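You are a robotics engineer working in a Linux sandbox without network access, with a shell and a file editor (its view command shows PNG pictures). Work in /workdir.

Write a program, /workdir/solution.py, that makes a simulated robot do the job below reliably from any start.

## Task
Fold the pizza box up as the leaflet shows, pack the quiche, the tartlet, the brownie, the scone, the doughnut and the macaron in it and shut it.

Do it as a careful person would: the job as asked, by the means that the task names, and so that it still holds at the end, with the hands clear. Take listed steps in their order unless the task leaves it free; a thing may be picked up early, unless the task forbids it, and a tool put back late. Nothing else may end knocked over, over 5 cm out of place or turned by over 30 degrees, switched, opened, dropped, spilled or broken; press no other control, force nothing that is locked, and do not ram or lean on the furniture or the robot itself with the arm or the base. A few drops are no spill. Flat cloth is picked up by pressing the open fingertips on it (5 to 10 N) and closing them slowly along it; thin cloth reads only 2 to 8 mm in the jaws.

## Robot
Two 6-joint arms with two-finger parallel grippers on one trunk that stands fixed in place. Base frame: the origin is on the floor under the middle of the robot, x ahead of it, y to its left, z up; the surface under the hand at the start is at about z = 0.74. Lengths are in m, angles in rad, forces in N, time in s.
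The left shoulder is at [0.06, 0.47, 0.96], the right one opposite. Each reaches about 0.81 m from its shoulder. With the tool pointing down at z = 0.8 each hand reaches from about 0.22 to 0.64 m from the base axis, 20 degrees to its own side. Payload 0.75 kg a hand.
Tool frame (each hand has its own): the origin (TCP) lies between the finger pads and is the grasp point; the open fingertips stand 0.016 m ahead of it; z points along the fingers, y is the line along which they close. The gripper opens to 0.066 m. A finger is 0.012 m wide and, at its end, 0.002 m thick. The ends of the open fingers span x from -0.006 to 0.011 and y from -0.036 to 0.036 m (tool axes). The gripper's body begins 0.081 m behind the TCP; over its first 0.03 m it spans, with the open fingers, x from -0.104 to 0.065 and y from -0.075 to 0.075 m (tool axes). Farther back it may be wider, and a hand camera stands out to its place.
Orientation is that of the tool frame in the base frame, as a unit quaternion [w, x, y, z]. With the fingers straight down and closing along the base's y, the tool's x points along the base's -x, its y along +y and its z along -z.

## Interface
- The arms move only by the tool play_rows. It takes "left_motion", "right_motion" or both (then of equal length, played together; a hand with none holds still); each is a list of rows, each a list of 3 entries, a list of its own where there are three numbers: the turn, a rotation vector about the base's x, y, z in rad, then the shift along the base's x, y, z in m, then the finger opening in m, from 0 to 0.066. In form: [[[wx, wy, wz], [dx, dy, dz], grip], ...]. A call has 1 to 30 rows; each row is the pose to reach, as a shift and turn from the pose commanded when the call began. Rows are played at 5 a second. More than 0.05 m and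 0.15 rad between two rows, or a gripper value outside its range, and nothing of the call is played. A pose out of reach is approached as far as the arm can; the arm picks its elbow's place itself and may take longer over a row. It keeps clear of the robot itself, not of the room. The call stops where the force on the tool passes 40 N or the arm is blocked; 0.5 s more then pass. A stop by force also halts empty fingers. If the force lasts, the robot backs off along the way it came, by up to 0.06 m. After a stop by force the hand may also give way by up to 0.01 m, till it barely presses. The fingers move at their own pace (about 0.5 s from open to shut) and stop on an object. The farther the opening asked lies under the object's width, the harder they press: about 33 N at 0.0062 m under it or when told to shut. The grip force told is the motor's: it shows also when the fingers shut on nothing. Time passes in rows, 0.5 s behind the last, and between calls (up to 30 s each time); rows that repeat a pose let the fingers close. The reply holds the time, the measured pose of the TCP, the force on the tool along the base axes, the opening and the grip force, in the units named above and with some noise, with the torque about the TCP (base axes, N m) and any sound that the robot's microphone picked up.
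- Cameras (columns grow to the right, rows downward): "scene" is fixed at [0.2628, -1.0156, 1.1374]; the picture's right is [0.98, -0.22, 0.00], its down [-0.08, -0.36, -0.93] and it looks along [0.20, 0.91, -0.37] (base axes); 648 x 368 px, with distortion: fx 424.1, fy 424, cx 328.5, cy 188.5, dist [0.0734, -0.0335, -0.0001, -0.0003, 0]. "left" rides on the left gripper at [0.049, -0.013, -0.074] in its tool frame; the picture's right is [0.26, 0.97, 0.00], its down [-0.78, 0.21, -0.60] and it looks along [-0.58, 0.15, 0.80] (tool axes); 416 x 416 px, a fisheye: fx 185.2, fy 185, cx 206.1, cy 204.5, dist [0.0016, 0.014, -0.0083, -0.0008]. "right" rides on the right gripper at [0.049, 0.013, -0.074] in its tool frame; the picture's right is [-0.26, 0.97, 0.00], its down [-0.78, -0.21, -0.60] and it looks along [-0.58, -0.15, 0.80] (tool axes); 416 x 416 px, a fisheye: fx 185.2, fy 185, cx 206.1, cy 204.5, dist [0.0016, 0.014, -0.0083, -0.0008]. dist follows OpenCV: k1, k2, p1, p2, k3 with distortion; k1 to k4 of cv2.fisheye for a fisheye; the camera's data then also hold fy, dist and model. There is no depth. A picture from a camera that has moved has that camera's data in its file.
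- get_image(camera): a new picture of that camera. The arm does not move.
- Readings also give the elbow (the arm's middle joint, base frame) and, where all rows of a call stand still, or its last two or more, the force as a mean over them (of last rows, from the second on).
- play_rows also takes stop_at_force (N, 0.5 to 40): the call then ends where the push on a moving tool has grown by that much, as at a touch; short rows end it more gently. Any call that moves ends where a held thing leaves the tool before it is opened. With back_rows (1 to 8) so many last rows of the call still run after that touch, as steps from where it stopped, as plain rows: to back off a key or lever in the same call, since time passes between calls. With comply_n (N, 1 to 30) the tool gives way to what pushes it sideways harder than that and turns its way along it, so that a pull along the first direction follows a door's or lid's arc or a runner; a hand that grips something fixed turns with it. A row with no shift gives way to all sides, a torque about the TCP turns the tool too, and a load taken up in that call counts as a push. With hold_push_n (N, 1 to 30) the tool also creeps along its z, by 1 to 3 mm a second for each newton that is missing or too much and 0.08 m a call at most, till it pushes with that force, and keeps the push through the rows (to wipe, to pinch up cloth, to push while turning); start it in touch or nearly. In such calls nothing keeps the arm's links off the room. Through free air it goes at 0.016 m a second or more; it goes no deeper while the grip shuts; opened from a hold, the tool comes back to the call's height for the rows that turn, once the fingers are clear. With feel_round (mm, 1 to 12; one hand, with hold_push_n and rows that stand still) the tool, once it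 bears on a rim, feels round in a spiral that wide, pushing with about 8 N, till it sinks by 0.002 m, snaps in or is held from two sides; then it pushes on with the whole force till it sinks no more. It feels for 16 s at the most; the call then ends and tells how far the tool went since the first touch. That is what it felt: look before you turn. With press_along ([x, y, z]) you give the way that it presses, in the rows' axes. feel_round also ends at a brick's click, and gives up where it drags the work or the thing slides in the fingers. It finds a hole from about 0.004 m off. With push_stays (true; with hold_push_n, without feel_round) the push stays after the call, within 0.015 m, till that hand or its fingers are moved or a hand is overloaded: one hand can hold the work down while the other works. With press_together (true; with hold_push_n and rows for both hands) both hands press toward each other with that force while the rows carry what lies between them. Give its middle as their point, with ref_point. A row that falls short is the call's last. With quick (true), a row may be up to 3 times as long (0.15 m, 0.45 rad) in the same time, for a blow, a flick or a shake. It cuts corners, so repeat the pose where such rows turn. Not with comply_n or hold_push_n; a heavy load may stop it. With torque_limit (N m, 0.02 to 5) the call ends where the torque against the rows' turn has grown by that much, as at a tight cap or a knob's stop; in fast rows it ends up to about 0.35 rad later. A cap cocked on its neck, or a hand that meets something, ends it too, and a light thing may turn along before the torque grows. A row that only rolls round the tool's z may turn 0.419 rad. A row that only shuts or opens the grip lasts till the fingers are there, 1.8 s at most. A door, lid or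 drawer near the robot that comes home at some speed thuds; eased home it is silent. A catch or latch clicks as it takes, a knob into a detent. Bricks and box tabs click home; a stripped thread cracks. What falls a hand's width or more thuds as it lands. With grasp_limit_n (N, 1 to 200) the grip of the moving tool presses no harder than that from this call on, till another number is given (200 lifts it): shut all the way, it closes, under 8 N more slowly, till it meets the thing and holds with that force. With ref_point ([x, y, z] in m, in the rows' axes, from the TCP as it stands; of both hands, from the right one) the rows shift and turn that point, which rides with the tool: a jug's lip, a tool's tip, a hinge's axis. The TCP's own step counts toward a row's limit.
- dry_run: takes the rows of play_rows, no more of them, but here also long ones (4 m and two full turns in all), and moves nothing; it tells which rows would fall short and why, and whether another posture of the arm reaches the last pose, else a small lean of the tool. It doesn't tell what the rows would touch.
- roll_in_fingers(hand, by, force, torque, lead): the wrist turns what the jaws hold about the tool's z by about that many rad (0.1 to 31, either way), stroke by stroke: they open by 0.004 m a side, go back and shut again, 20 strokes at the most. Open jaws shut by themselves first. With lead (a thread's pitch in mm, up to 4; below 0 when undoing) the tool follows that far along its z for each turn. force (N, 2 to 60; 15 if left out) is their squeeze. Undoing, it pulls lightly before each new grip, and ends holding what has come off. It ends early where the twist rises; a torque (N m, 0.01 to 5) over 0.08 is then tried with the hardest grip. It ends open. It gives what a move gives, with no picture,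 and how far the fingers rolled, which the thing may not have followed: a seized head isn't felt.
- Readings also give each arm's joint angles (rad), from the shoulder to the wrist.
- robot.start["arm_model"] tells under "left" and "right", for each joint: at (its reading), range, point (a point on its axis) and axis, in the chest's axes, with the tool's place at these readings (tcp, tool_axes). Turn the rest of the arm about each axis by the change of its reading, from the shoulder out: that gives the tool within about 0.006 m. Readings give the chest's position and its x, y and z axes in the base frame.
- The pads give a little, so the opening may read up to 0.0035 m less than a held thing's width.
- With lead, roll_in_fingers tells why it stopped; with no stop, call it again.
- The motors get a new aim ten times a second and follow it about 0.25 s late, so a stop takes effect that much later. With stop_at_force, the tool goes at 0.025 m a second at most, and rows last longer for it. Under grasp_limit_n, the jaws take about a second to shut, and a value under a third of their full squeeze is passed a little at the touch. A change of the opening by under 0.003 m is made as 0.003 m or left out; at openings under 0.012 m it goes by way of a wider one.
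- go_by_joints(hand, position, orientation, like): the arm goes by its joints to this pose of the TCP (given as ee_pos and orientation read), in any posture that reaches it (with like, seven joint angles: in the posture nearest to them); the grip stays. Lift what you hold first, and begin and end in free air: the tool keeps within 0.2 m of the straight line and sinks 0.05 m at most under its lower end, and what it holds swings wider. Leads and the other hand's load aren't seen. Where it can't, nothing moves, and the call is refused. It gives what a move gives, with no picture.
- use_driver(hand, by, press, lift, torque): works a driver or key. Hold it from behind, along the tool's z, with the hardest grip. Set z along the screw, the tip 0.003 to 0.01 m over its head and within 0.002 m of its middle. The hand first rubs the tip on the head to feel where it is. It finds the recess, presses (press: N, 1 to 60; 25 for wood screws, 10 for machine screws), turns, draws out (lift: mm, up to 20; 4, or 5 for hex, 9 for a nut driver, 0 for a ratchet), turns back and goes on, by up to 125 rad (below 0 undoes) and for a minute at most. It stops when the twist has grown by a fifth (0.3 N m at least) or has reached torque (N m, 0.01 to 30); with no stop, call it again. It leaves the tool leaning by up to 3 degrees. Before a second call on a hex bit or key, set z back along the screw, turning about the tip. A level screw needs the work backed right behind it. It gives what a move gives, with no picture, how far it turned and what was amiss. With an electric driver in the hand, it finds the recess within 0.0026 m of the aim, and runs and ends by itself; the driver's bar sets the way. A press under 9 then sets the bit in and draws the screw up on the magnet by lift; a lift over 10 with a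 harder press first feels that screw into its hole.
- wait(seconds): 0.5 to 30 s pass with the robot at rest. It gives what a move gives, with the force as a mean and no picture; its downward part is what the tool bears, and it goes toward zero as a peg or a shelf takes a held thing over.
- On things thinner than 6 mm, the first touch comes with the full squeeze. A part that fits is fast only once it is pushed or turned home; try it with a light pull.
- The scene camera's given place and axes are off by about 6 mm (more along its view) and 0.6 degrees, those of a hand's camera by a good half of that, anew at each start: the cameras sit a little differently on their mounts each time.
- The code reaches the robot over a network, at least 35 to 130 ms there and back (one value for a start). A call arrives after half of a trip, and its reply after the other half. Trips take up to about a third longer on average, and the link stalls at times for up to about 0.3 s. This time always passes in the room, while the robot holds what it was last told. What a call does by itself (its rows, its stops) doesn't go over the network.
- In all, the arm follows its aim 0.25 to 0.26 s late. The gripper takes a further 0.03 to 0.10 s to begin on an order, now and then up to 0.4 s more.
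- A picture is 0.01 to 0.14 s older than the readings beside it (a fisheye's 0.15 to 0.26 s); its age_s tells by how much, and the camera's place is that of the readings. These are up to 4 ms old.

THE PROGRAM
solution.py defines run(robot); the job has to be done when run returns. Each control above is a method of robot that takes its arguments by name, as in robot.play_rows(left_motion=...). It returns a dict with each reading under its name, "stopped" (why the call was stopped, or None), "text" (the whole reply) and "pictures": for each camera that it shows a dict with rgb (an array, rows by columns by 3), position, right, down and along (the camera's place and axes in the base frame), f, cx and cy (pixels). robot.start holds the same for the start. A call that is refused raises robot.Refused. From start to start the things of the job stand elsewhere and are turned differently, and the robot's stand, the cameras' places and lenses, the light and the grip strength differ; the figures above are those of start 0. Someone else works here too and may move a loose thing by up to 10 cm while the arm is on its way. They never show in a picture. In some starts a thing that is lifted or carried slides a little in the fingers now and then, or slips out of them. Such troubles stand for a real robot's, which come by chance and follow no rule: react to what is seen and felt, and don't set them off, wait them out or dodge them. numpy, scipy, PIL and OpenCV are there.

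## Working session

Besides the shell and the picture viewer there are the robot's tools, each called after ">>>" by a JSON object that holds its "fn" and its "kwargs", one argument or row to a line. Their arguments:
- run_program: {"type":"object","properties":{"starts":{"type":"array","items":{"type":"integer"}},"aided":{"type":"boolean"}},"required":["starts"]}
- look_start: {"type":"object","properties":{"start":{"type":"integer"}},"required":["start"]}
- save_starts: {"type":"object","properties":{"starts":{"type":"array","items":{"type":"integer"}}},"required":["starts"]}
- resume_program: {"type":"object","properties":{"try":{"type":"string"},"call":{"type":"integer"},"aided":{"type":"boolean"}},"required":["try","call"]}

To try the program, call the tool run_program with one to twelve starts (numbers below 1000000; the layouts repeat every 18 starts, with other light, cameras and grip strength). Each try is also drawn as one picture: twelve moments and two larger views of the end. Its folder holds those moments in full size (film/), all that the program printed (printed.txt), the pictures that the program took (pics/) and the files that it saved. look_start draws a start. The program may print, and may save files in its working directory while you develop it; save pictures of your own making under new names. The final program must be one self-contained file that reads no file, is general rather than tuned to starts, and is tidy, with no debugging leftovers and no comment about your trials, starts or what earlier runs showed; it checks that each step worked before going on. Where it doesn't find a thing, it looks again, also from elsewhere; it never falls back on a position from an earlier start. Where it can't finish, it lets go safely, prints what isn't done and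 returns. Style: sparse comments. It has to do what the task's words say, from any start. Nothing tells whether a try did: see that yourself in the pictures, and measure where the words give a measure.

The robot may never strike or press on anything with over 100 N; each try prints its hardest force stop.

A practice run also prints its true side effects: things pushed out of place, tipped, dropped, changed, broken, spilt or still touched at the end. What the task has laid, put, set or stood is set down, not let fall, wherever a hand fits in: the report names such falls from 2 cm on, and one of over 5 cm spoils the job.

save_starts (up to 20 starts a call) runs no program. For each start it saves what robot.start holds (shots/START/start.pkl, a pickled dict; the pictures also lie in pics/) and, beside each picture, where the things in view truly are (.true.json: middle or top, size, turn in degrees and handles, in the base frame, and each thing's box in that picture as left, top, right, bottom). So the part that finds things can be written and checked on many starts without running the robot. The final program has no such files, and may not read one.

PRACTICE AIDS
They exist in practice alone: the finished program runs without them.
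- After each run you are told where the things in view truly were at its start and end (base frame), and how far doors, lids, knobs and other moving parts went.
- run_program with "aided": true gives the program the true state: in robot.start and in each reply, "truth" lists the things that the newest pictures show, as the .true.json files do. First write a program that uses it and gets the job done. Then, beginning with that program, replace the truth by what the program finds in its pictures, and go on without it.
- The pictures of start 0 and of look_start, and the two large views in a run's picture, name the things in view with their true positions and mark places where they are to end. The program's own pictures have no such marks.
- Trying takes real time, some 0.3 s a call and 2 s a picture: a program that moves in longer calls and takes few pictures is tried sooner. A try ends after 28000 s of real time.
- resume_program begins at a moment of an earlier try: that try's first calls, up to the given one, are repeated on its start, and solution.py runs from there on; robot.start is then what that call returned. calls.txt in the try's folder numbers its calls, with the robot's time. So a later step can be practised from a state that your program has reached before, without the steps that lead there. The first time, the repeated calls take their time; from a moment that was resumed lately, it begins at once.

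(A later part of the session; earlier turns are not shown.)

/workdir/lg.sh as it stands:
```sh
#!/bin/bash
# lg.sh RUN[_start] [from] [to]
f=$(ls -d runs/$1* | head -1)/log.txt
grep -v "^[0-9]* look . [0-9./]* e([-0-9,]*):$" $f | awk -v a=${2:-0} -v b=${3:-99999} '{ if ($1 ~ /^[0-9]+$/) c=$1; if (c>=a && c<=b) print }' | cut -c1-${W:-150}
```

>>> {"fn": "resume_program", "kwargs": {
  "try": "059_start3",
  "call": 318,
  "aided": true
}}

```text
start 3: the program ran to its end; ended at 680 s after 122 calls; force stops 0; side effects: none; picture: runs/062_start3/film.png
truly, at the start (base frame, m): pizza box middle [0.416, -0.166, 0.741], turned 151.0 degrees; quiche middle [0.541, 0.125, 0.759], turned 76.0 degrees; pizza box inside top [0.415, -0.168, 0.743], turned 151.0 degrees; tartlet middle [0.561, 0.205, 0.759], turned 76.0 degrees; brownie middle [0.461, 0.145, 0.76], turned 76.0 degrees; scone middle [0.481, 0.225, 0.763], turned 76.0 degrees; doughnut middle [0.382, 0.165, 0.761], turned 76.0 degrees; macaron middle [0.402, 0.245, 0.761], turned 76.0 degrees; pizza box right side middle [0.309, -0.107, 0.741], turned to 0.0 degrees (shut 90.0, open 0.0); pizza box right front ear middle [0.371, 0.004, 0.741], turned to 0.0 degrees (shut 90.0, open 0.0); pizza box right back ear middle [0.248, -0.218, 0.741], turned to 0.0 degrees (shut 90.0, open 0.0); pizza box front wall middle [0.477, -0.055, 0.741], turned to -0.0 degrees (shut 90.0, open 0.0); pizza box wall top middle [0.49, -0.03, 0.741], turned to -0.0 degrees (shut 90.0, open 0.0); pastry board middle [0.471, 0.185, 0.745], turned 76.0 degrees; pizza box inner wall middle [0.504, -0.006, 0.741], turned to 0.0 degrees (shut 90.0, open 0.0); pizza box back wall middle [0.354, -0.277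, 0.741], turned to -0.0 degrees (shut 90.0, open 0.0)
truly, at the end (base frame, m): pizza box middle [0.388, -0.137, 0.741], turned 176.0 degrees; quiche middle [0.541, 0.125, 0.759], turned 76.0 degrees; pizza box inside top [0.388, -0.139, 0.743], turned 176.0 degrees; tartlet middle [0.561, 0.205, 0.759], turned 76.0 degrees; brownie middle [0.461, 0.145, 0.76], turned 76.0 degrees; scone middle [0.481, 0.225, 0.763], turned 76.0 degrees; doughnut middle [0.382, 0.165, 0.761], turned 76.0 degrees; macaron middle [0.402, 0.245, 0.761], turned 76.0 degrees; pizza box wall top middle [0.394, -0.039, 0.791], turned to 92.3 degrees (shut 90.0, open 0.0); pizza box left back ear middle [0.45, -0.241, 0.767], turned to 87.8 degrees (shut 90.0, open 0.0); pizza box right back ear middle [0.313, -0.232, 0.767], turned to 87.5 degrees (shut 90.0, open 0.0); pizza box back wall middle [0.379, -0.264, 0.741], turned to 0.0 degrees (shut 90.0, open 0.0); pizza box front wall middle [0.395, -0.036, 0.767], turned to 89.4 degrees (shut 90.0, open 0.0); pizza box inner wall middle [0.394, -0.043, 0.767], turned to 86.9 degrees (shut 90.0, open 0.0); pizza box left side middle [0.484, -0.144, 0.767], turned to 89.7 degrees (shut 90.0, open 0.0); pizza box right side middle [0.291, -0.131, 0.767], turned to 89.7 degrees (shut 90.0, open 0.0)
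truly, parts that move: pizza box right side turns from 90 (shut) to 0 (open) degrees: 0 at the start, 0 to 89.7 on the way, 89.7 at the end; pizza box right front ear turns from 90 (shut) to 0 (open) degrees: 0 at the start, 0 to 91.6 on the way, 89.6 at the end; pizza box right back ear turns from 90 (shut) to 0 (open) degrees: 0 at the start, 0 to 87.7 on the way, 87.5 at the end; pizza box front wall turns from 90 (shut) to 0 (open) degrees: -0 at the start, -0 to 90.5 on the way, 89.4 at the end; pizza box wall top turns from 90 (shut) to 0 (open) degrees: -0 at the start, -0 to 93.7 on the way, 92.3 at the end; pizza box inner wall turns from 90 (shut) to 0 (open) degrees: 0 at the start, 0 to 118.6 on the way, 86.9 at the end; pizza box back wall turns from 90 (shut) to 0 (open) degrees: -0 at the start, -0.4 to 0.2 on the way, 0 at the end; pizza box left back ear turns from 90 (shut) to 0 (open) degrees: 87.9 at the start, 87.8 to 87.9 on the way, 87.8 at the end
440 calls, cpu 27
  touch -4
  wall (144, 91.0, 65.0, 66.0) (143, 92.0, 80.0, 100.0)
  wall (137, 89.0, 66.0, 66.0) (134, 91.0, 81.0, 100.0)
Traceback (most recent call last):
  File "solution.py", line 1895, in run
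    job(robot)
    ~~~^^^^^^^
  File "solution.py", line 1906, in job
    B.work()
    ~~~~~~^^
  File "solution.py", line 1769, in work
    self.attempt('front wall', self.wall_locked, self.front_wall, 2)
    ~~~~~~~~~~~~^^^^^^^^^^^^^^^^^^^^^^^^^^^^^^^^^^^^^^^^^^^^^^^^^^^^
  File "solution.py", line 1212, in attempt
    raise Failed(what)
<run_path>.Failed: front wall
```

```bash
cd /workdir && W=130 ./lg.sh 062 345 | head -60
```

```text
345 look l 0.80/165 e(1,10,1) [top~20 !]:
347 step (w48): l(0,1,1) w49 g0 F(-0,2,2)
348 step (w47): front=59 l(2,0,1) w49 g0 F(-0,1,1)
349 step (w47): front=67 l(-0,-1,-1) w49 g0 F(-1,2,1)
350 step (w47): front=73 l(0,0,0) w46 g0 F(-2,4,2)
351 step (w47): front=78 top=33 l(0,0,0) w46 g0 F(-2,4,1)
352 step (w46): front=80 top=38 inner=12 l(0,-1,0) w46 g0 F(-0,3,2)
353 step (w44): top=43 inner=15 l(-1,0,-0) w43 g1 F(-1,2,4)
354 step (w43): front=83 top=46 l(-0,-0,1) w44 g1 F(-1,2,4)
355 step (w42): top=49 inner=18 l(2,-0,3) w41 g2 F(-1,1,6)
356 step (w40): fe-=91 front=86 inner=22 l(2,-2,4) w41 g2 F(-1,2,7)
357 step (w39): s-=82 top=55 inner=26 l(2,-3,5) w39 g3 F(-0,1,9)
358 step (w36): s-=85 fe-=89 front=83 top=68 inner=30 l(2,-2,4) w37 g3 F(-0,0,9)
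359 step (w34): top=72 l(2,-3,6) w35 g3 F(-0,-1,11)
360 step (w31): s-=87 inner=43 l(1,-4,4) w33 g4 F(2,-3,11)
361 step (w28): front=87 top=68 inner=79 l(1,-1,-2) w30 g4 F(4,-2,4)
362 step (w25): front=89 top=71 inner=95 l(-0,2,-4) w26 g3 F(1,-2,4)
363 turned: top=74 inner=97 l(-4,2,-2) w26 g4 F(2,-6,2)
364 closed: top=71 inner=110 box(390,-142,741,-2,t0) l(-7,0,-3) w10 g10 F(4,-13,0)
365 upright: front=90 top=61 inner=119 l(-6,2,-4) w8 g30 F(1,-4,-0)
366 light: l(0,-0,-0) w9 g14 F(2,-4,2)
  chose right 0.08 0.7 0.3 cost 2.24 strain 0.57
371 look r 0.73/91 e(-2,3,1) [s+~82 !] [s-~80 !] [top~72 !]: s+=88 fe+=90
  touch -4
376 on top: top=63 inner=116 box(390,-142,744,-2,t1) r(-1,-2,-0) w0 g10 F(1,-1,18)
377 drag: s-=89 top=81 inner=100 l(0,-0,3) w9 g13 F(1,-2,16) <heard: click, click>
378 let go: inner=97 box(388,-139,743,-4,t1) l(-1,5,-2) w30 g0 F(2,-4,-2)
383 off: l(0,3,-1) w30 g0 F(1,0,-0)
  wall (144, 91.0, 65.0, 66.0) (143, 92.0, 80.0, 100.0)
389 look l 0.96/243 e(6,6,1) [front~91 lead -1] [top~65 lead -1 !] [inner~66 lead -1 !]:
389 == front wall:
  chose left -1 -0.2 -0.06 cost 0.62 strain 0.12
  chose right [ 0.   -0.07] 0.2 cost 0.10 strain 0.00
396 look r 0.73/84 e(3,6,1) [top~65 !] [inner~65 !]:
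398 pinned: r(0,-1,1) w0 g7 F(0,-2,18)
401 look l 0.94/133 e(7,4,1) [top~65 !] [inner~65 !]:
403 step (w30): l(-0,-2,0) w30 g1 F(0,5,0)
404 step (w29): l(-2,-2,-0) w30 g1 F(1,-1,1)
405 step (w28): l(-2,-2,-1) w28 g1 F(1,-3,-1)
406 step (w27): l(-3,-1,-1) w27 g0 F(2,-4,-1)
407 step (w26): l(-2,-1,-0) w27 g0 F(2,-4,-1)
408 step (w35): l(2,9,-7) w35 g0 F(2,-3,-1)
409 step (w32): l(1,2,-1) w32 g0 F(-2,4,1)
410 step (w29): l(-0,-1,1) w29 g0 F(-2,4,0)
411 step (w25): l(-1,-2,2) w25 g0 F(-0,3,1)
412 turned: l(3,0,3) w25 g0 F(-2,6,-0)
413 closed: inner=100 l(1,-2,-1) w10 g8 F(1,-6,0)
414 upright: top=72 inner=109 l(1,-0,-1) w8 g31 F(3,-6,-0)
415 light: l(-0,0,-0) w9 g14 F(0,-2,0)
  chose right 0.08 0.5 0 cost 0.53 strain 0.03
419 look r 0.72/90 e(2,3,1) [fe+~84 !] [inner~115 !]:
423 on top: r(-1,-1,-0) w0 g6 F(-2,-2,18)
424 drag: top=80 inner=100 l(1,-1,2) w9 g13 F(-1,1,18)
425 down 20: r(-1,-1,-1) w0 g6 F(1,0,20)
426 drag: top=82 inner=98 l(0,-0,-0) w9 g13 F(2,-4,18)
427 down 26: top=84 inner=96 r(-1,-1,-1) w0 g7 F(2,2,21)
428 drag: top=90 inner=91 l(-1,0,-8) w9 g13 F(4,-8,17)
429 down 32: r(-1,-2,-2) w0 g7 F(2,4,28)
430 let go: top=94 inner=87 l(-2,5,-7) w30 g0 F(-2,4,2)
434 off: l(1,1,-2) w30 g0 F(0,0,-1)
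```

```bash
cd /workdir && sed -n '75,160p' src/f6.py; cat src/e32.py; cat src/food.py
```

```text
def clamp(B, h):
    W, arm = B.world, B.arm[h]
    b0, l0 = W.angles['back'], W.angles['lid']
    def at(total, c, pitch, out=0):
        lid = max(l0, total - 1.57)
        tilt = np.interp(total, [1, 1.6, 2.6], [1.05, .75, .65])
        return finger(crease(W, 'back'), c, pitch, *(on_lid(total - lid, lid, .06) + (out + .001) * outward(total)), -tilt, OPEN)
    def path(k): return [at(b0 + l0, *k, .05)] + [at(t, *k) for t in np.linspace(b0 + l0, 2.7, 6)]
    how = min(itertools.product((-1, 1), np.arange(-.6, .61, .15)), key=lambda k: strain(h, path(k)) + 2 * abs(k[1]))
    print('clamp', how, strain(h, path(how)))
    B.travel(h, at(b0 + l0, *how, .06), OPEN); look(B, h); print(np.degrees([W.angles['back'], W.angles['lid'], W.angles['flap']]))
    b0, l0 = W.angles['back'], W.angles['lid']
    if b0 < .6: raise Trouble('fell')
    B.move(h, at(b0 + l0, *how, .005), exact=.003)
    marks = [b0 + l0, 1.8, 2.2, 2.5, 2.7]
    for a, b in zip(marks, marks[1:]):
        if not B.play(h, [at(t, *how) for t in np.linspace(a, b, 8)[1:]], firm=.6): return
        B.picture(h); full(B, f'lid {np.degrees(b):.0f}', h)
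        if b == 2.5:
            L = B.arm['left']
            B.play('left', [raised(L.goal, .003)] + line(L.goal, frame(p=(0, .06, .06)) @ L.goal), free=True)
    W.set_angle('back', 1.55, .05); W.set_angle('lid', 1.1, .08)


def tuck(B, h, stop):
    W, arm = B.world, B.arm[h]
    def at(rho, rise, tilt, c, pitch):
        tip = .05 * along(W.angles['back']) + rho * along(np.pi - rise)
        return finger(crease(W, 'back'), c, pitch, *tip, -tilt + 2 * tilt, OPEN)
    def start():
        s, d = .195 + .021 * np.cos(W.angles['flap']), .021 * np.sin(W.angles['flap'])
        return np.hypot(s, d), np.pi - W.angles['back'] - W.angles['lid'] - np.arctan2(d, s)
    def path(k):
        rho, rise = start()
        return [at(rho + .03, rise, .5, *k), at(.187, rise, .5, *k), at(.187, .02, .65, *k), at(.215, .02, 0, *k)]
    how = min(itertools.product((-1, 1), np.arange(-.6, .61, .15)), key=lambda k: strain(h, path(k)) + abs(k[1]))
    print('tuck', how, strain(h, path(how)))
    if strain(h, path(how)) > 1.5: return
    B.travel(h, raised(path(how)[0], .03), OPEN); look(B, h); print(np.degrees([W.angles['back'], W.angles['lid'], W.angles['flap']]))
    rho, rise = start()
    if rise > .6: raise Trouble('open')
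    B.move(h, at(rho + .008, rise, .5, *how), exact=.002); full(B, 'before', h)
    def go(label, states, force):
        P = [at(*k, *how) for k in states]
        way = [unit(apply(crease(W, 'back'), vec(0, 0, .05)) - T[:3, 3]) for T in P]
        B.play(h, P, OPEN, [wrench(T, f * d, TIP - how[0] * OPEN / 2 * EY) for T, f, d in zip(P, np.broadcast_to(force, len(P)), way)], firm=.5)
        B.picture(h); full(B, label, [h, stop])
    go('in', np.linspace((rho + .004, rise, .5), (.187, rise - .03, .5), 7), np.linspace(0, 7, 7))
    go('down', np.linspace((.187, rise - .03, .5), (.187, .16, .6), 8)[1:], 7)
    go('down', np.linspace((.187, .16, .6), (.187, .02, .65), 5)[1:], 7)
    go('roll', np.linspace((.187, .02, .65), (.21, .03, .1), 8)[1:], np.linspace(6, 0, 7))
    T = at(.218, 0, .03, *how)
    B.play(h, line(arm.goal, T, .004) + [T] * 2, OPEN, wrench(T, -8 * EZ, TIP + how[0] * OPEN / 2 * EY)); full(B, 'press', h)
    B.play(h, line(T, raised(T, .1), .01), free=True); B.picture(h); full(B, 'off', h)
    B.move(stop, B.arm[stop].goal @ frame(p=(0, 0, -.1)))
    B.picture('scene')
    B.take(B.robot.wait(seconds=30)); full(B, 'later', h)


def stroke(B, h):
    W, arm = B.world, B.arm[h]
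    t0 = W.angles['back'] + W.angles['lid']
    def at(t, c, pitch, r=None):
        lid = max(min(.2, t - .25), 0, t - 1.57)
        tilt = np.interp(t, [t0, .5, 1.2, 1.9, 2.6], [.88, 1.05, 1.0, .75, .65])
        r = r or np.interp(t, [t0, .5, 1.2, 1.9], [.178, .165, .15, .06])
        w = np.interp(t, [1.1, 1.8], [0, OPEN])
        tip = on_lid(t - lid, lid, r) + .001 * outward(t)
        tip[1] = max(tip[1], .005)
        return finger(crease(W, 'back'), c, pitch, *tip, -tilt, w), w
    ts = np.linspace(t0 - .15, 2.7, 12)
    def path(k): return [at(t, *k)[0] for t in ts]
    how = min(itertools.product((-1, 1), np.arange(-.6, .61, .15)), key=lambda k: strain(h, path(k)) + 2 * abs(k[1]))
    print('stroke', t0, how, strain(h, path(how)))
    B.travel(h, raised(at(ts[0], *how, .25)[0], .03), 0.0); look(B, h, False)
    B.move(h, at(ts[0], *how, .215)[0], exact=.003)
    B.move(h, at(ts[0], *how)[0]); full(B, 'under', h)
    marks = [ts[0], .6, 1.2, 1.9, 2.2, 2.5, 2.7]
    for a, b in zip(marks, marks[1:]):
        P, ws = zip(*[at(t, *how) for t in np.linspace(a, b, 9)[1:]])
        if not B.play(h, P, ws, firm=.5): return
        B.picture('left'); full(B, f'lid {np.degrees(b):.0f}', h)
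        if b == 2.5:
            L = B.arm['left']
            B.play('left', [raised(L.goal, .003)] + line(L.goal, frame(p=(0, .06, .06)) @ L.goal), free=True)
    W.set_angle('back', 1.55, .05); W.set_angle('lid', 1.1, .08)


def clamp_at(W, t, r=.055):
    tip = on_lid(1.57, t - 1.57, r) + .001 * outward(t)
    tilt = np.arccos(min(.95, (.003 - tip[0]) / OPEN))
    return finger(crease(W, 'back'), -1, 0, *tip, -tilt, OPEN)


def job(robot):
    B = begin(robot); W = B.world; h = 'left'; arm = B.arm[h]
    def at(rho, rise, c, pitch, tilt=.65):
        return finger(crease(W, 'back'), c, pitch, *(vec(0, .05) + rho * along(np.pi - rise)), tilt, 0)
    def path(k): return [at(.25, .3, *k), at(.189, .25, *k), at(.189, .03, *k)]
    how = min(itertools.product((-1, 1), np.arange(-.6, .61, .15)), key=lambda k: strain(h, path(k)) + abs(k[1]))
    print(how, strain(h, path(how)))
    B.travel(h, at(.25, .3, *how), 0.0); look(B, h, False); full(B, 'look', h)
    t = 1.57 + W.angles['lid']
    B.play('right', [clamp_at(W, x) for x in np.linspace(t, 2.79, 5)], firm=.5)
    look(B, h, False); full(B, 'lower', 'right')
    off = 2.79 - 1.57 - W.angles['lid']
    rise = 1.57 - W.angles['lid'] - .147
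    B.move(h, at(.215, rise, *how), exact=.002)
    B.play(h, [at(r, rise, *how) for r in np.linspace(.215, .189, 6)], firm=.3); B.picture(h); full(B, 'in', [h, 'right'])
    for k, x in enumerate(np.linspace(rise, .03, 5)[1:]):
        B.play('right', [clamp_at(W, np.pi - x - .147 + off)] * 2, firm=.5)
        B.play(h, [at(.189, x, *how)] * 2, firm=.5); B.picture(h); full(B, f'down {x:.2f}', [h, 'right'])
    T = clamp_at(W, np.pi - .14 + off)
    B.play('right', [T] * 3, loads=wrench(T, -8 * EZ), firm=.3); B.picture(h); full(B, 'more', [h, 'right'])
    B.play(h, [at(r, .04, *how) for r in np.linspace(.189, .225, 6)], free=True); B.picture(h); full(B, 'out', [h, 'right'])
    B.move(h, at(.23, .3, *how)); look(B, h, False); full(B, 'up', [h, 'right'])
    if W.angles['lid'] < 1.38: return
    B.move(h, at(.175, .3, *how, .4))
    P = [at(.175, x, *how, .4) for x in np.linspace(.2, 0, 8)]
    B.play(h, P + P[-1:] * 2, loads=wrench(P[-1], -6 * EZ)); B.picture(h); full(B, 'press', [h, 'right'])
    B.move('right', backed(raised(B.arm['right'].goal, .01), .08))
    B.move(h, raised(arm.goal, .1), step=.01); look(B, h, False); full(B, 'free', h)
    B.take(B.robot.wait(seconds=30)); B.picture(h); full(B, 'later', h)


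BOARD = np.array([(.08, -.125), (.08, .125), (-.08, .125), (-.08, -.125)])
BOARD_TOP = TABLE + 0.01
# Colours as (log red/green, log green/blue).
COLOURS = {'grey': (0, 0), 'wood': (.19, .28), 'yellow': (.25, .76), 'orange': (.45, .62), 'dark': (.39, .18),
           'pink': (.42, -.17), 'green': (-.22, .55)}
# Radius, height, the colours of the middle and those of the rim.
PASTRIES = {'quiche': (.025, .019, 'yellow', 'yellow orange'), 'tartlet': (.025, .019, 'dark', 'yellow orange'),
            'brownie': (.023, .021, 'dark', 'dark'), 'scone': (.023, .026, 'orange', 'orange yellow'),
            'doughnut': (.026, .022, 'pink dark', 'pink'), 'macaron': (.022, .022, 'green', 'green')}


def find_board(world, views):
    """The board's pose, from the wood that is not the box."""
    clues = []
    for view in views:
        C, box = world.camera(view), np.zeros(GROUND.shape[:2], np.uint8)
        for shape in world.shadows(C[:3, 3], BOARD_TOP, world.get('box')[2]):
            cv2.fillConvexPoly(box, np.round((shape - GROUND[0, 0]) / CELL).astype(np.int32), 1)
        free = cv2.dilate(box, np.ones((5, 5))) == 0
        clues.append((brownness(view, C, BOARD_TOP) * free, lambda turn: [BOARD @ rz(turn)[:2, :2].T]))
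    x, y, turn = match(clues, np.arange(0, np.pi, 0.04), (0.5, 0.25), 0.28)
    return frame(rz(turn), (x, y, BOARD_TOP))


def find_pastry(view, C, name, near, span, floor):
    """How sure, where and how turned a pastry is seen, standing at the height `floor`; None if it isn't seen."""
    radius, height, middle, rim = PASTRIES[name]
    cell = 0.0015
    steps = np.arange(-span - 0.04, span + 0.04, cell)
    grid = np.stack(np.meshgrid(steps, steps), -1) + near
    rgb, seen = lay(view, C, view.rgb, grid, floor + 0.8 * height)
    hue = -np.diff(np.log(rgb + 6), axis=2)
    nearest = np.argmin([np.linalg.norm((hue - c) * (1.4, 1), axis=2) for c in COLOURS.values()], 0)
    x, y = np.meshgrid(*[np.arange(-27, 28) * cell] * 2)
    r = np.hypot(x, y) / radius

    def coloured(names):
        return np.isin(nearest, [list(COLOURS).index(n) for n in names.split()]) & seen

    def share(where, kernel):
        return cv2.filter2D(where.astype(np.float32), -1, kernel / kernel.sum(), borderType=cv2.BORDER_CONSTANT).clip(0)

    whole = coloured(middle + ' ' + rim)
    score = np.sqrt((1.5 * share(coloured(middle), r < 0.55)).clip(0, 1) * share(coloured(rim), (r > 0.6) & (r < 0.95)))
    score -= 0.7 * share(whole, (r > 1.25) & (r < 1.6))
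    k = np.unravel_index(score.argmax(), score.shape)
    if score[k] < 0.58:
        return None
    body = np.where(seen, whole, 0.5)
    best = (-np.inf,)
    for turn in np.arange(0, np.pi, 0.06) if name == 'brownie' else [0.0]:
        a, b = x * np.cos(turn) + y * np.sin(turn), y * np.cos(turn) - x * np.sin(turn)
        size = np.maximum(np.abs(a) / 0.023, np.abs(b) / 0.02) if name == 'brownie' else r
        fits = cv2.GaussianBlur(share(body, size < 1) - 0.6 * share(body, (size > 1) & (size < 1.3)), (0, 0), 1.2)
        fits[np.linalg.norm(grid - grid[k], axis=2) > 0.012] = -1
        best = max(best, (fits.max(), *grid.reshape(-1, 2)[fits.argmax()], turn))
    return score[k], vec(*best[1:3], floor), best[3]
```

```bash
cd /workdir && sed -n '1,74p' src/f6.py | grep -n "def \|^[A-Z]" ; W=140 ./lg.sh 050 | tail -32;  W=140 ./lg.sh 051 | tail -30
```

```text
3:def on_wall(W, z, c, lean, v=.097):
8:def hold_wall(B, h, lean, force=12):
18:def on_lid(back, lid, r):
22:def lift_lid(B, h):
24:    def at(k, c, pitch, out=0):
40:def lid_push(W, total, r, c, pitch):
48:def swing(B, h):
54:    def path(k): return [lid_push(W, t, .175, *k) for t in ts]
68:def let_go(B, h, how):grep: runs/050_start15/log.txt: No such file or directory
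grep: runs/051_start15/log.txt: No such file or directory
```

```bash
cd /workdir && sed -n '1,38p' src/f6.py; cut -c1-200 runs/050*/printed.txt | tail -26 | cut -c1-175; cut -c1-175 runs/051*/printed.txt | tail -24
```

```text
def on_wall(W, z, c, lean, v=.097):
    R = rx(lean) @ aim(-EZ, c * EY)
    return W.box @ held(R, vec(0, v, z), TIP - .0049 * EX * np.clip(R[2, 0] * 8, -1, 1))


def hold_wall(B, h, lean, force=12):
    W = B.world
    c = min((-1, 1), key=lambda c: strain(h, [on_wall(W, z, c, lean) for z in (.09, .05)]))
    print('wall', c, strain(h, [on_wall(W, z, c, lean) for z in (.09, .05)]))
    B.travel(h, on_wall(W, .09, c, lean), OPEN); look(B, h)
    B.move(h, on_wall(W, .06, c, lean), exact=.0015)
    T = on_wall(W, .051, c, lean)
    B.play(h, [T] * 4, OPEN, [wrench(T, -f * EZ) for f in np.linspace(2, force, 4)]); full(B, 'wall', h)


def on_lid(back, lid, r):
    return .05 * along(back) + r * along(back + lid) + .0015 * outward(back + lid)


def lift_lid(B, h):
    W, arm = B.world, B.arm[h]
    def at(k, c, pitch, out=0):
        back, lid = W.angles['back'] + k * (1.05 - W.angles['back']), W.angles['lid'] + k * (.25 - W.angles['lid'])
        a = back + lid + W.angles['flap']
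        return finger(crease(W, 'back'), c, pitch, *(on_lid(back, lid, .1935) - .0015 * outward(back + lid) + (.018 + out) * along(a)), a - np.pi / 2, 0)
    how = min(itertools.product((-1, 1), np.arange(-.6, .61, .15)), key=lambda k: strain(h, [at(0, *k, .05), at(0, *k), at(.5, *k), at(1, *k)]) + abs(k[1]))
    print('lift', how, strain(h, [at(0, *how, .05), at(0, *how), at(.5, *how), at(1, *how)]))
    B.travel(h, at(0, *how, .05)); look(B, h)
    B.move(h, at(0, *how), exact=.003)
    B.play(h, [arm.goal] * 8, 0.0, grasp_limit_n=12); full(B, 'gripped', h)
    for a in (0, .5):
        B.play(h, [at(k, *how) for k in np.linspace(a, a + .5, 8)[1:]]); full(B, 'lifted', h)
    B.play(h, [at(k, *how) for k in np.linspace(1, .2, 10)[1:]])
    B.play(h, [arm.goal] * 3 + [at(.2, *how, o) for o in (.02, .04, .06)], .04, free=True)
    W.set_angle('back', .2); W.set_angle('lid', 0, .03); look(B, h); full(B, 'off', h); look(B, 'scene'); full(B, 'off', h)

stroke 0.19234392402067152 (-1, np.float64(1.1102230246251565e-16)) 0
609 under: s+=89 s-=89 w+=88 w-=95 front=90 top=81 inner=98 lid=-2 flap=77 box(430,-118,741,-13,t0) r(-0,0,1) w0 g9 F(1,-1,-2)
611 lid 34: lid=3 r(1,-1,0) w0 g8 F(1,-1,-2)
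613 lid 69: lid=10 r(2,-1,2) w10 g0 F(-1,-1,-1)
615 lid 109: be+=90 be-=90 back=90 lid=14 r(2,-3,-1) w65 g0 F(-2,-4,1)
617 lid 126: lid=34 r(2,-1,-0) w65 g0 F(-2,-3,1)
619 lid 143: lid=51 r(2,-1,0) w65 g0 F(-2,-4,1)
622 lid 155: lid=59 box(429,-112,741,-13,t0) r(-0,2,2) w66 g0 F(-2,-1,2)
tuck (1, np.float64(0.4500000000000003)) 0.7831393051315454
[90.531  59.5528 77.7401]
628 before: l(1,-1,2) w66 g0 F(2,-3,-0)
630 in: lid=61 flap=121 l(-7,-4,-6) w66 g0 F(-2,6,1) r(0,3,2) w66 g0 F(-1,-0,1)
632 down: flap=96 l(-11,-14,2) w66 g0 F(1,-2,1) r(0,3,2) w66 g0 F(-1,-1,2)
634 down: lid=70 box(432,-111,741,-12,t0) l(-5,-8,4) w66 g0 F(-0,-0,2) r(0,3,2) w66 g0 F(-1,-0,1)
636 roll: be+=91 be-=91 lid=52 flap=93 box(440,-109,741,-13,t0) l(4,-34,64) w66 g1 F(-9,10,23) r(2,5,8) w66 g1 F(-7,-8,15)
637 press: be+=96 be-=96 lid=50 l(4,-44,78) w66 g1 F(-8,11,31)
639 off: be+=90 be-=90 back=89 lid=41 flap=96 box(444,-51,742,-14,t0) l(-5,-6,1) w66 g0 F(-0,-0,-2)
642 later: back=86 box(446,-51,746,-13,t2) l(-3,-6,9) w66 g0 F(-1,-1,-1)
(-1, np.float64(0.30000000000000016)) 0.027753764422799865
625 look: be+=90 be-=90 w+=88 front=90 top=81 back=90 lid=60 flap=78 box(430,-112,741,-13,t0) l(1,-1,2) w0 g17 F(4,-3,-1)
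627 lower: inner=98 lid=66 box(426,-108,741,-13,t0) r(-1,2,2) w66 g1 F(-2,-1,3)
631 in: fe-=90 lid=66 flap=99 l(3,5,-0) w0 g16 F(-3,4,-1) r(-1,3,2) w66 g0 F(-2,-2,2)
634 down 0.21: lid=73 flap=103 l(1,1,2) w0 g16 F(1,0,1) r(-1,0,-1) w66 g0 F(-2,-2,2)
637 down 0.15: s+=89 lid=76 flap=100 l(0,1,-1) w0 g16 F(0,0,1) r(0,-0,-0) w66 g0 F(-2,-2,1)
640 down 0.09: back=90 lid=80 flap=103 l(0,-1,2) w0 g16 F(0,1,2) r(0,-1,-1) w66 g0 F(-2,-2,2)
643 down 0.03: lid=82 flap=101 l(1,-1,1) w0 g16 F(1,-0,2) r(1,-1,1) w66 g0 F(-1,-1,1)
645 more: be+=90 be-=90 lid=88 flap=100 box(425,-111,741,-13,t0) l(0,0,-1) w0 g17 F(1,0,0) r(-0,-2,-3) w66 g1 F(0,-1,6)
647 out: lid=90 flap=95 l(-0,-1,-1) w0 g17 F(3,-3,-1) r(-1,-2,-5) w66 g1 F(1,-0,2)
649 up: l(-0,1,1) w0 g17 F(-1,-0,-2) r(-1,-2,-5) w66 g0 F(-0,-0,4)
652 press: lid=92 l(-0,3,-3) w0 g17 F(-2,2,10) r(-2,-2,-6) w66 g0 F(1,-1,1)
655 free: be+=89 be-=89 back=82 lid=61 l(3,3,-1) w0 g17 F(-1,-0,-1)
657 later: w-=95 l(6,2,9) w0 g16 F(1,-1,-1)
```

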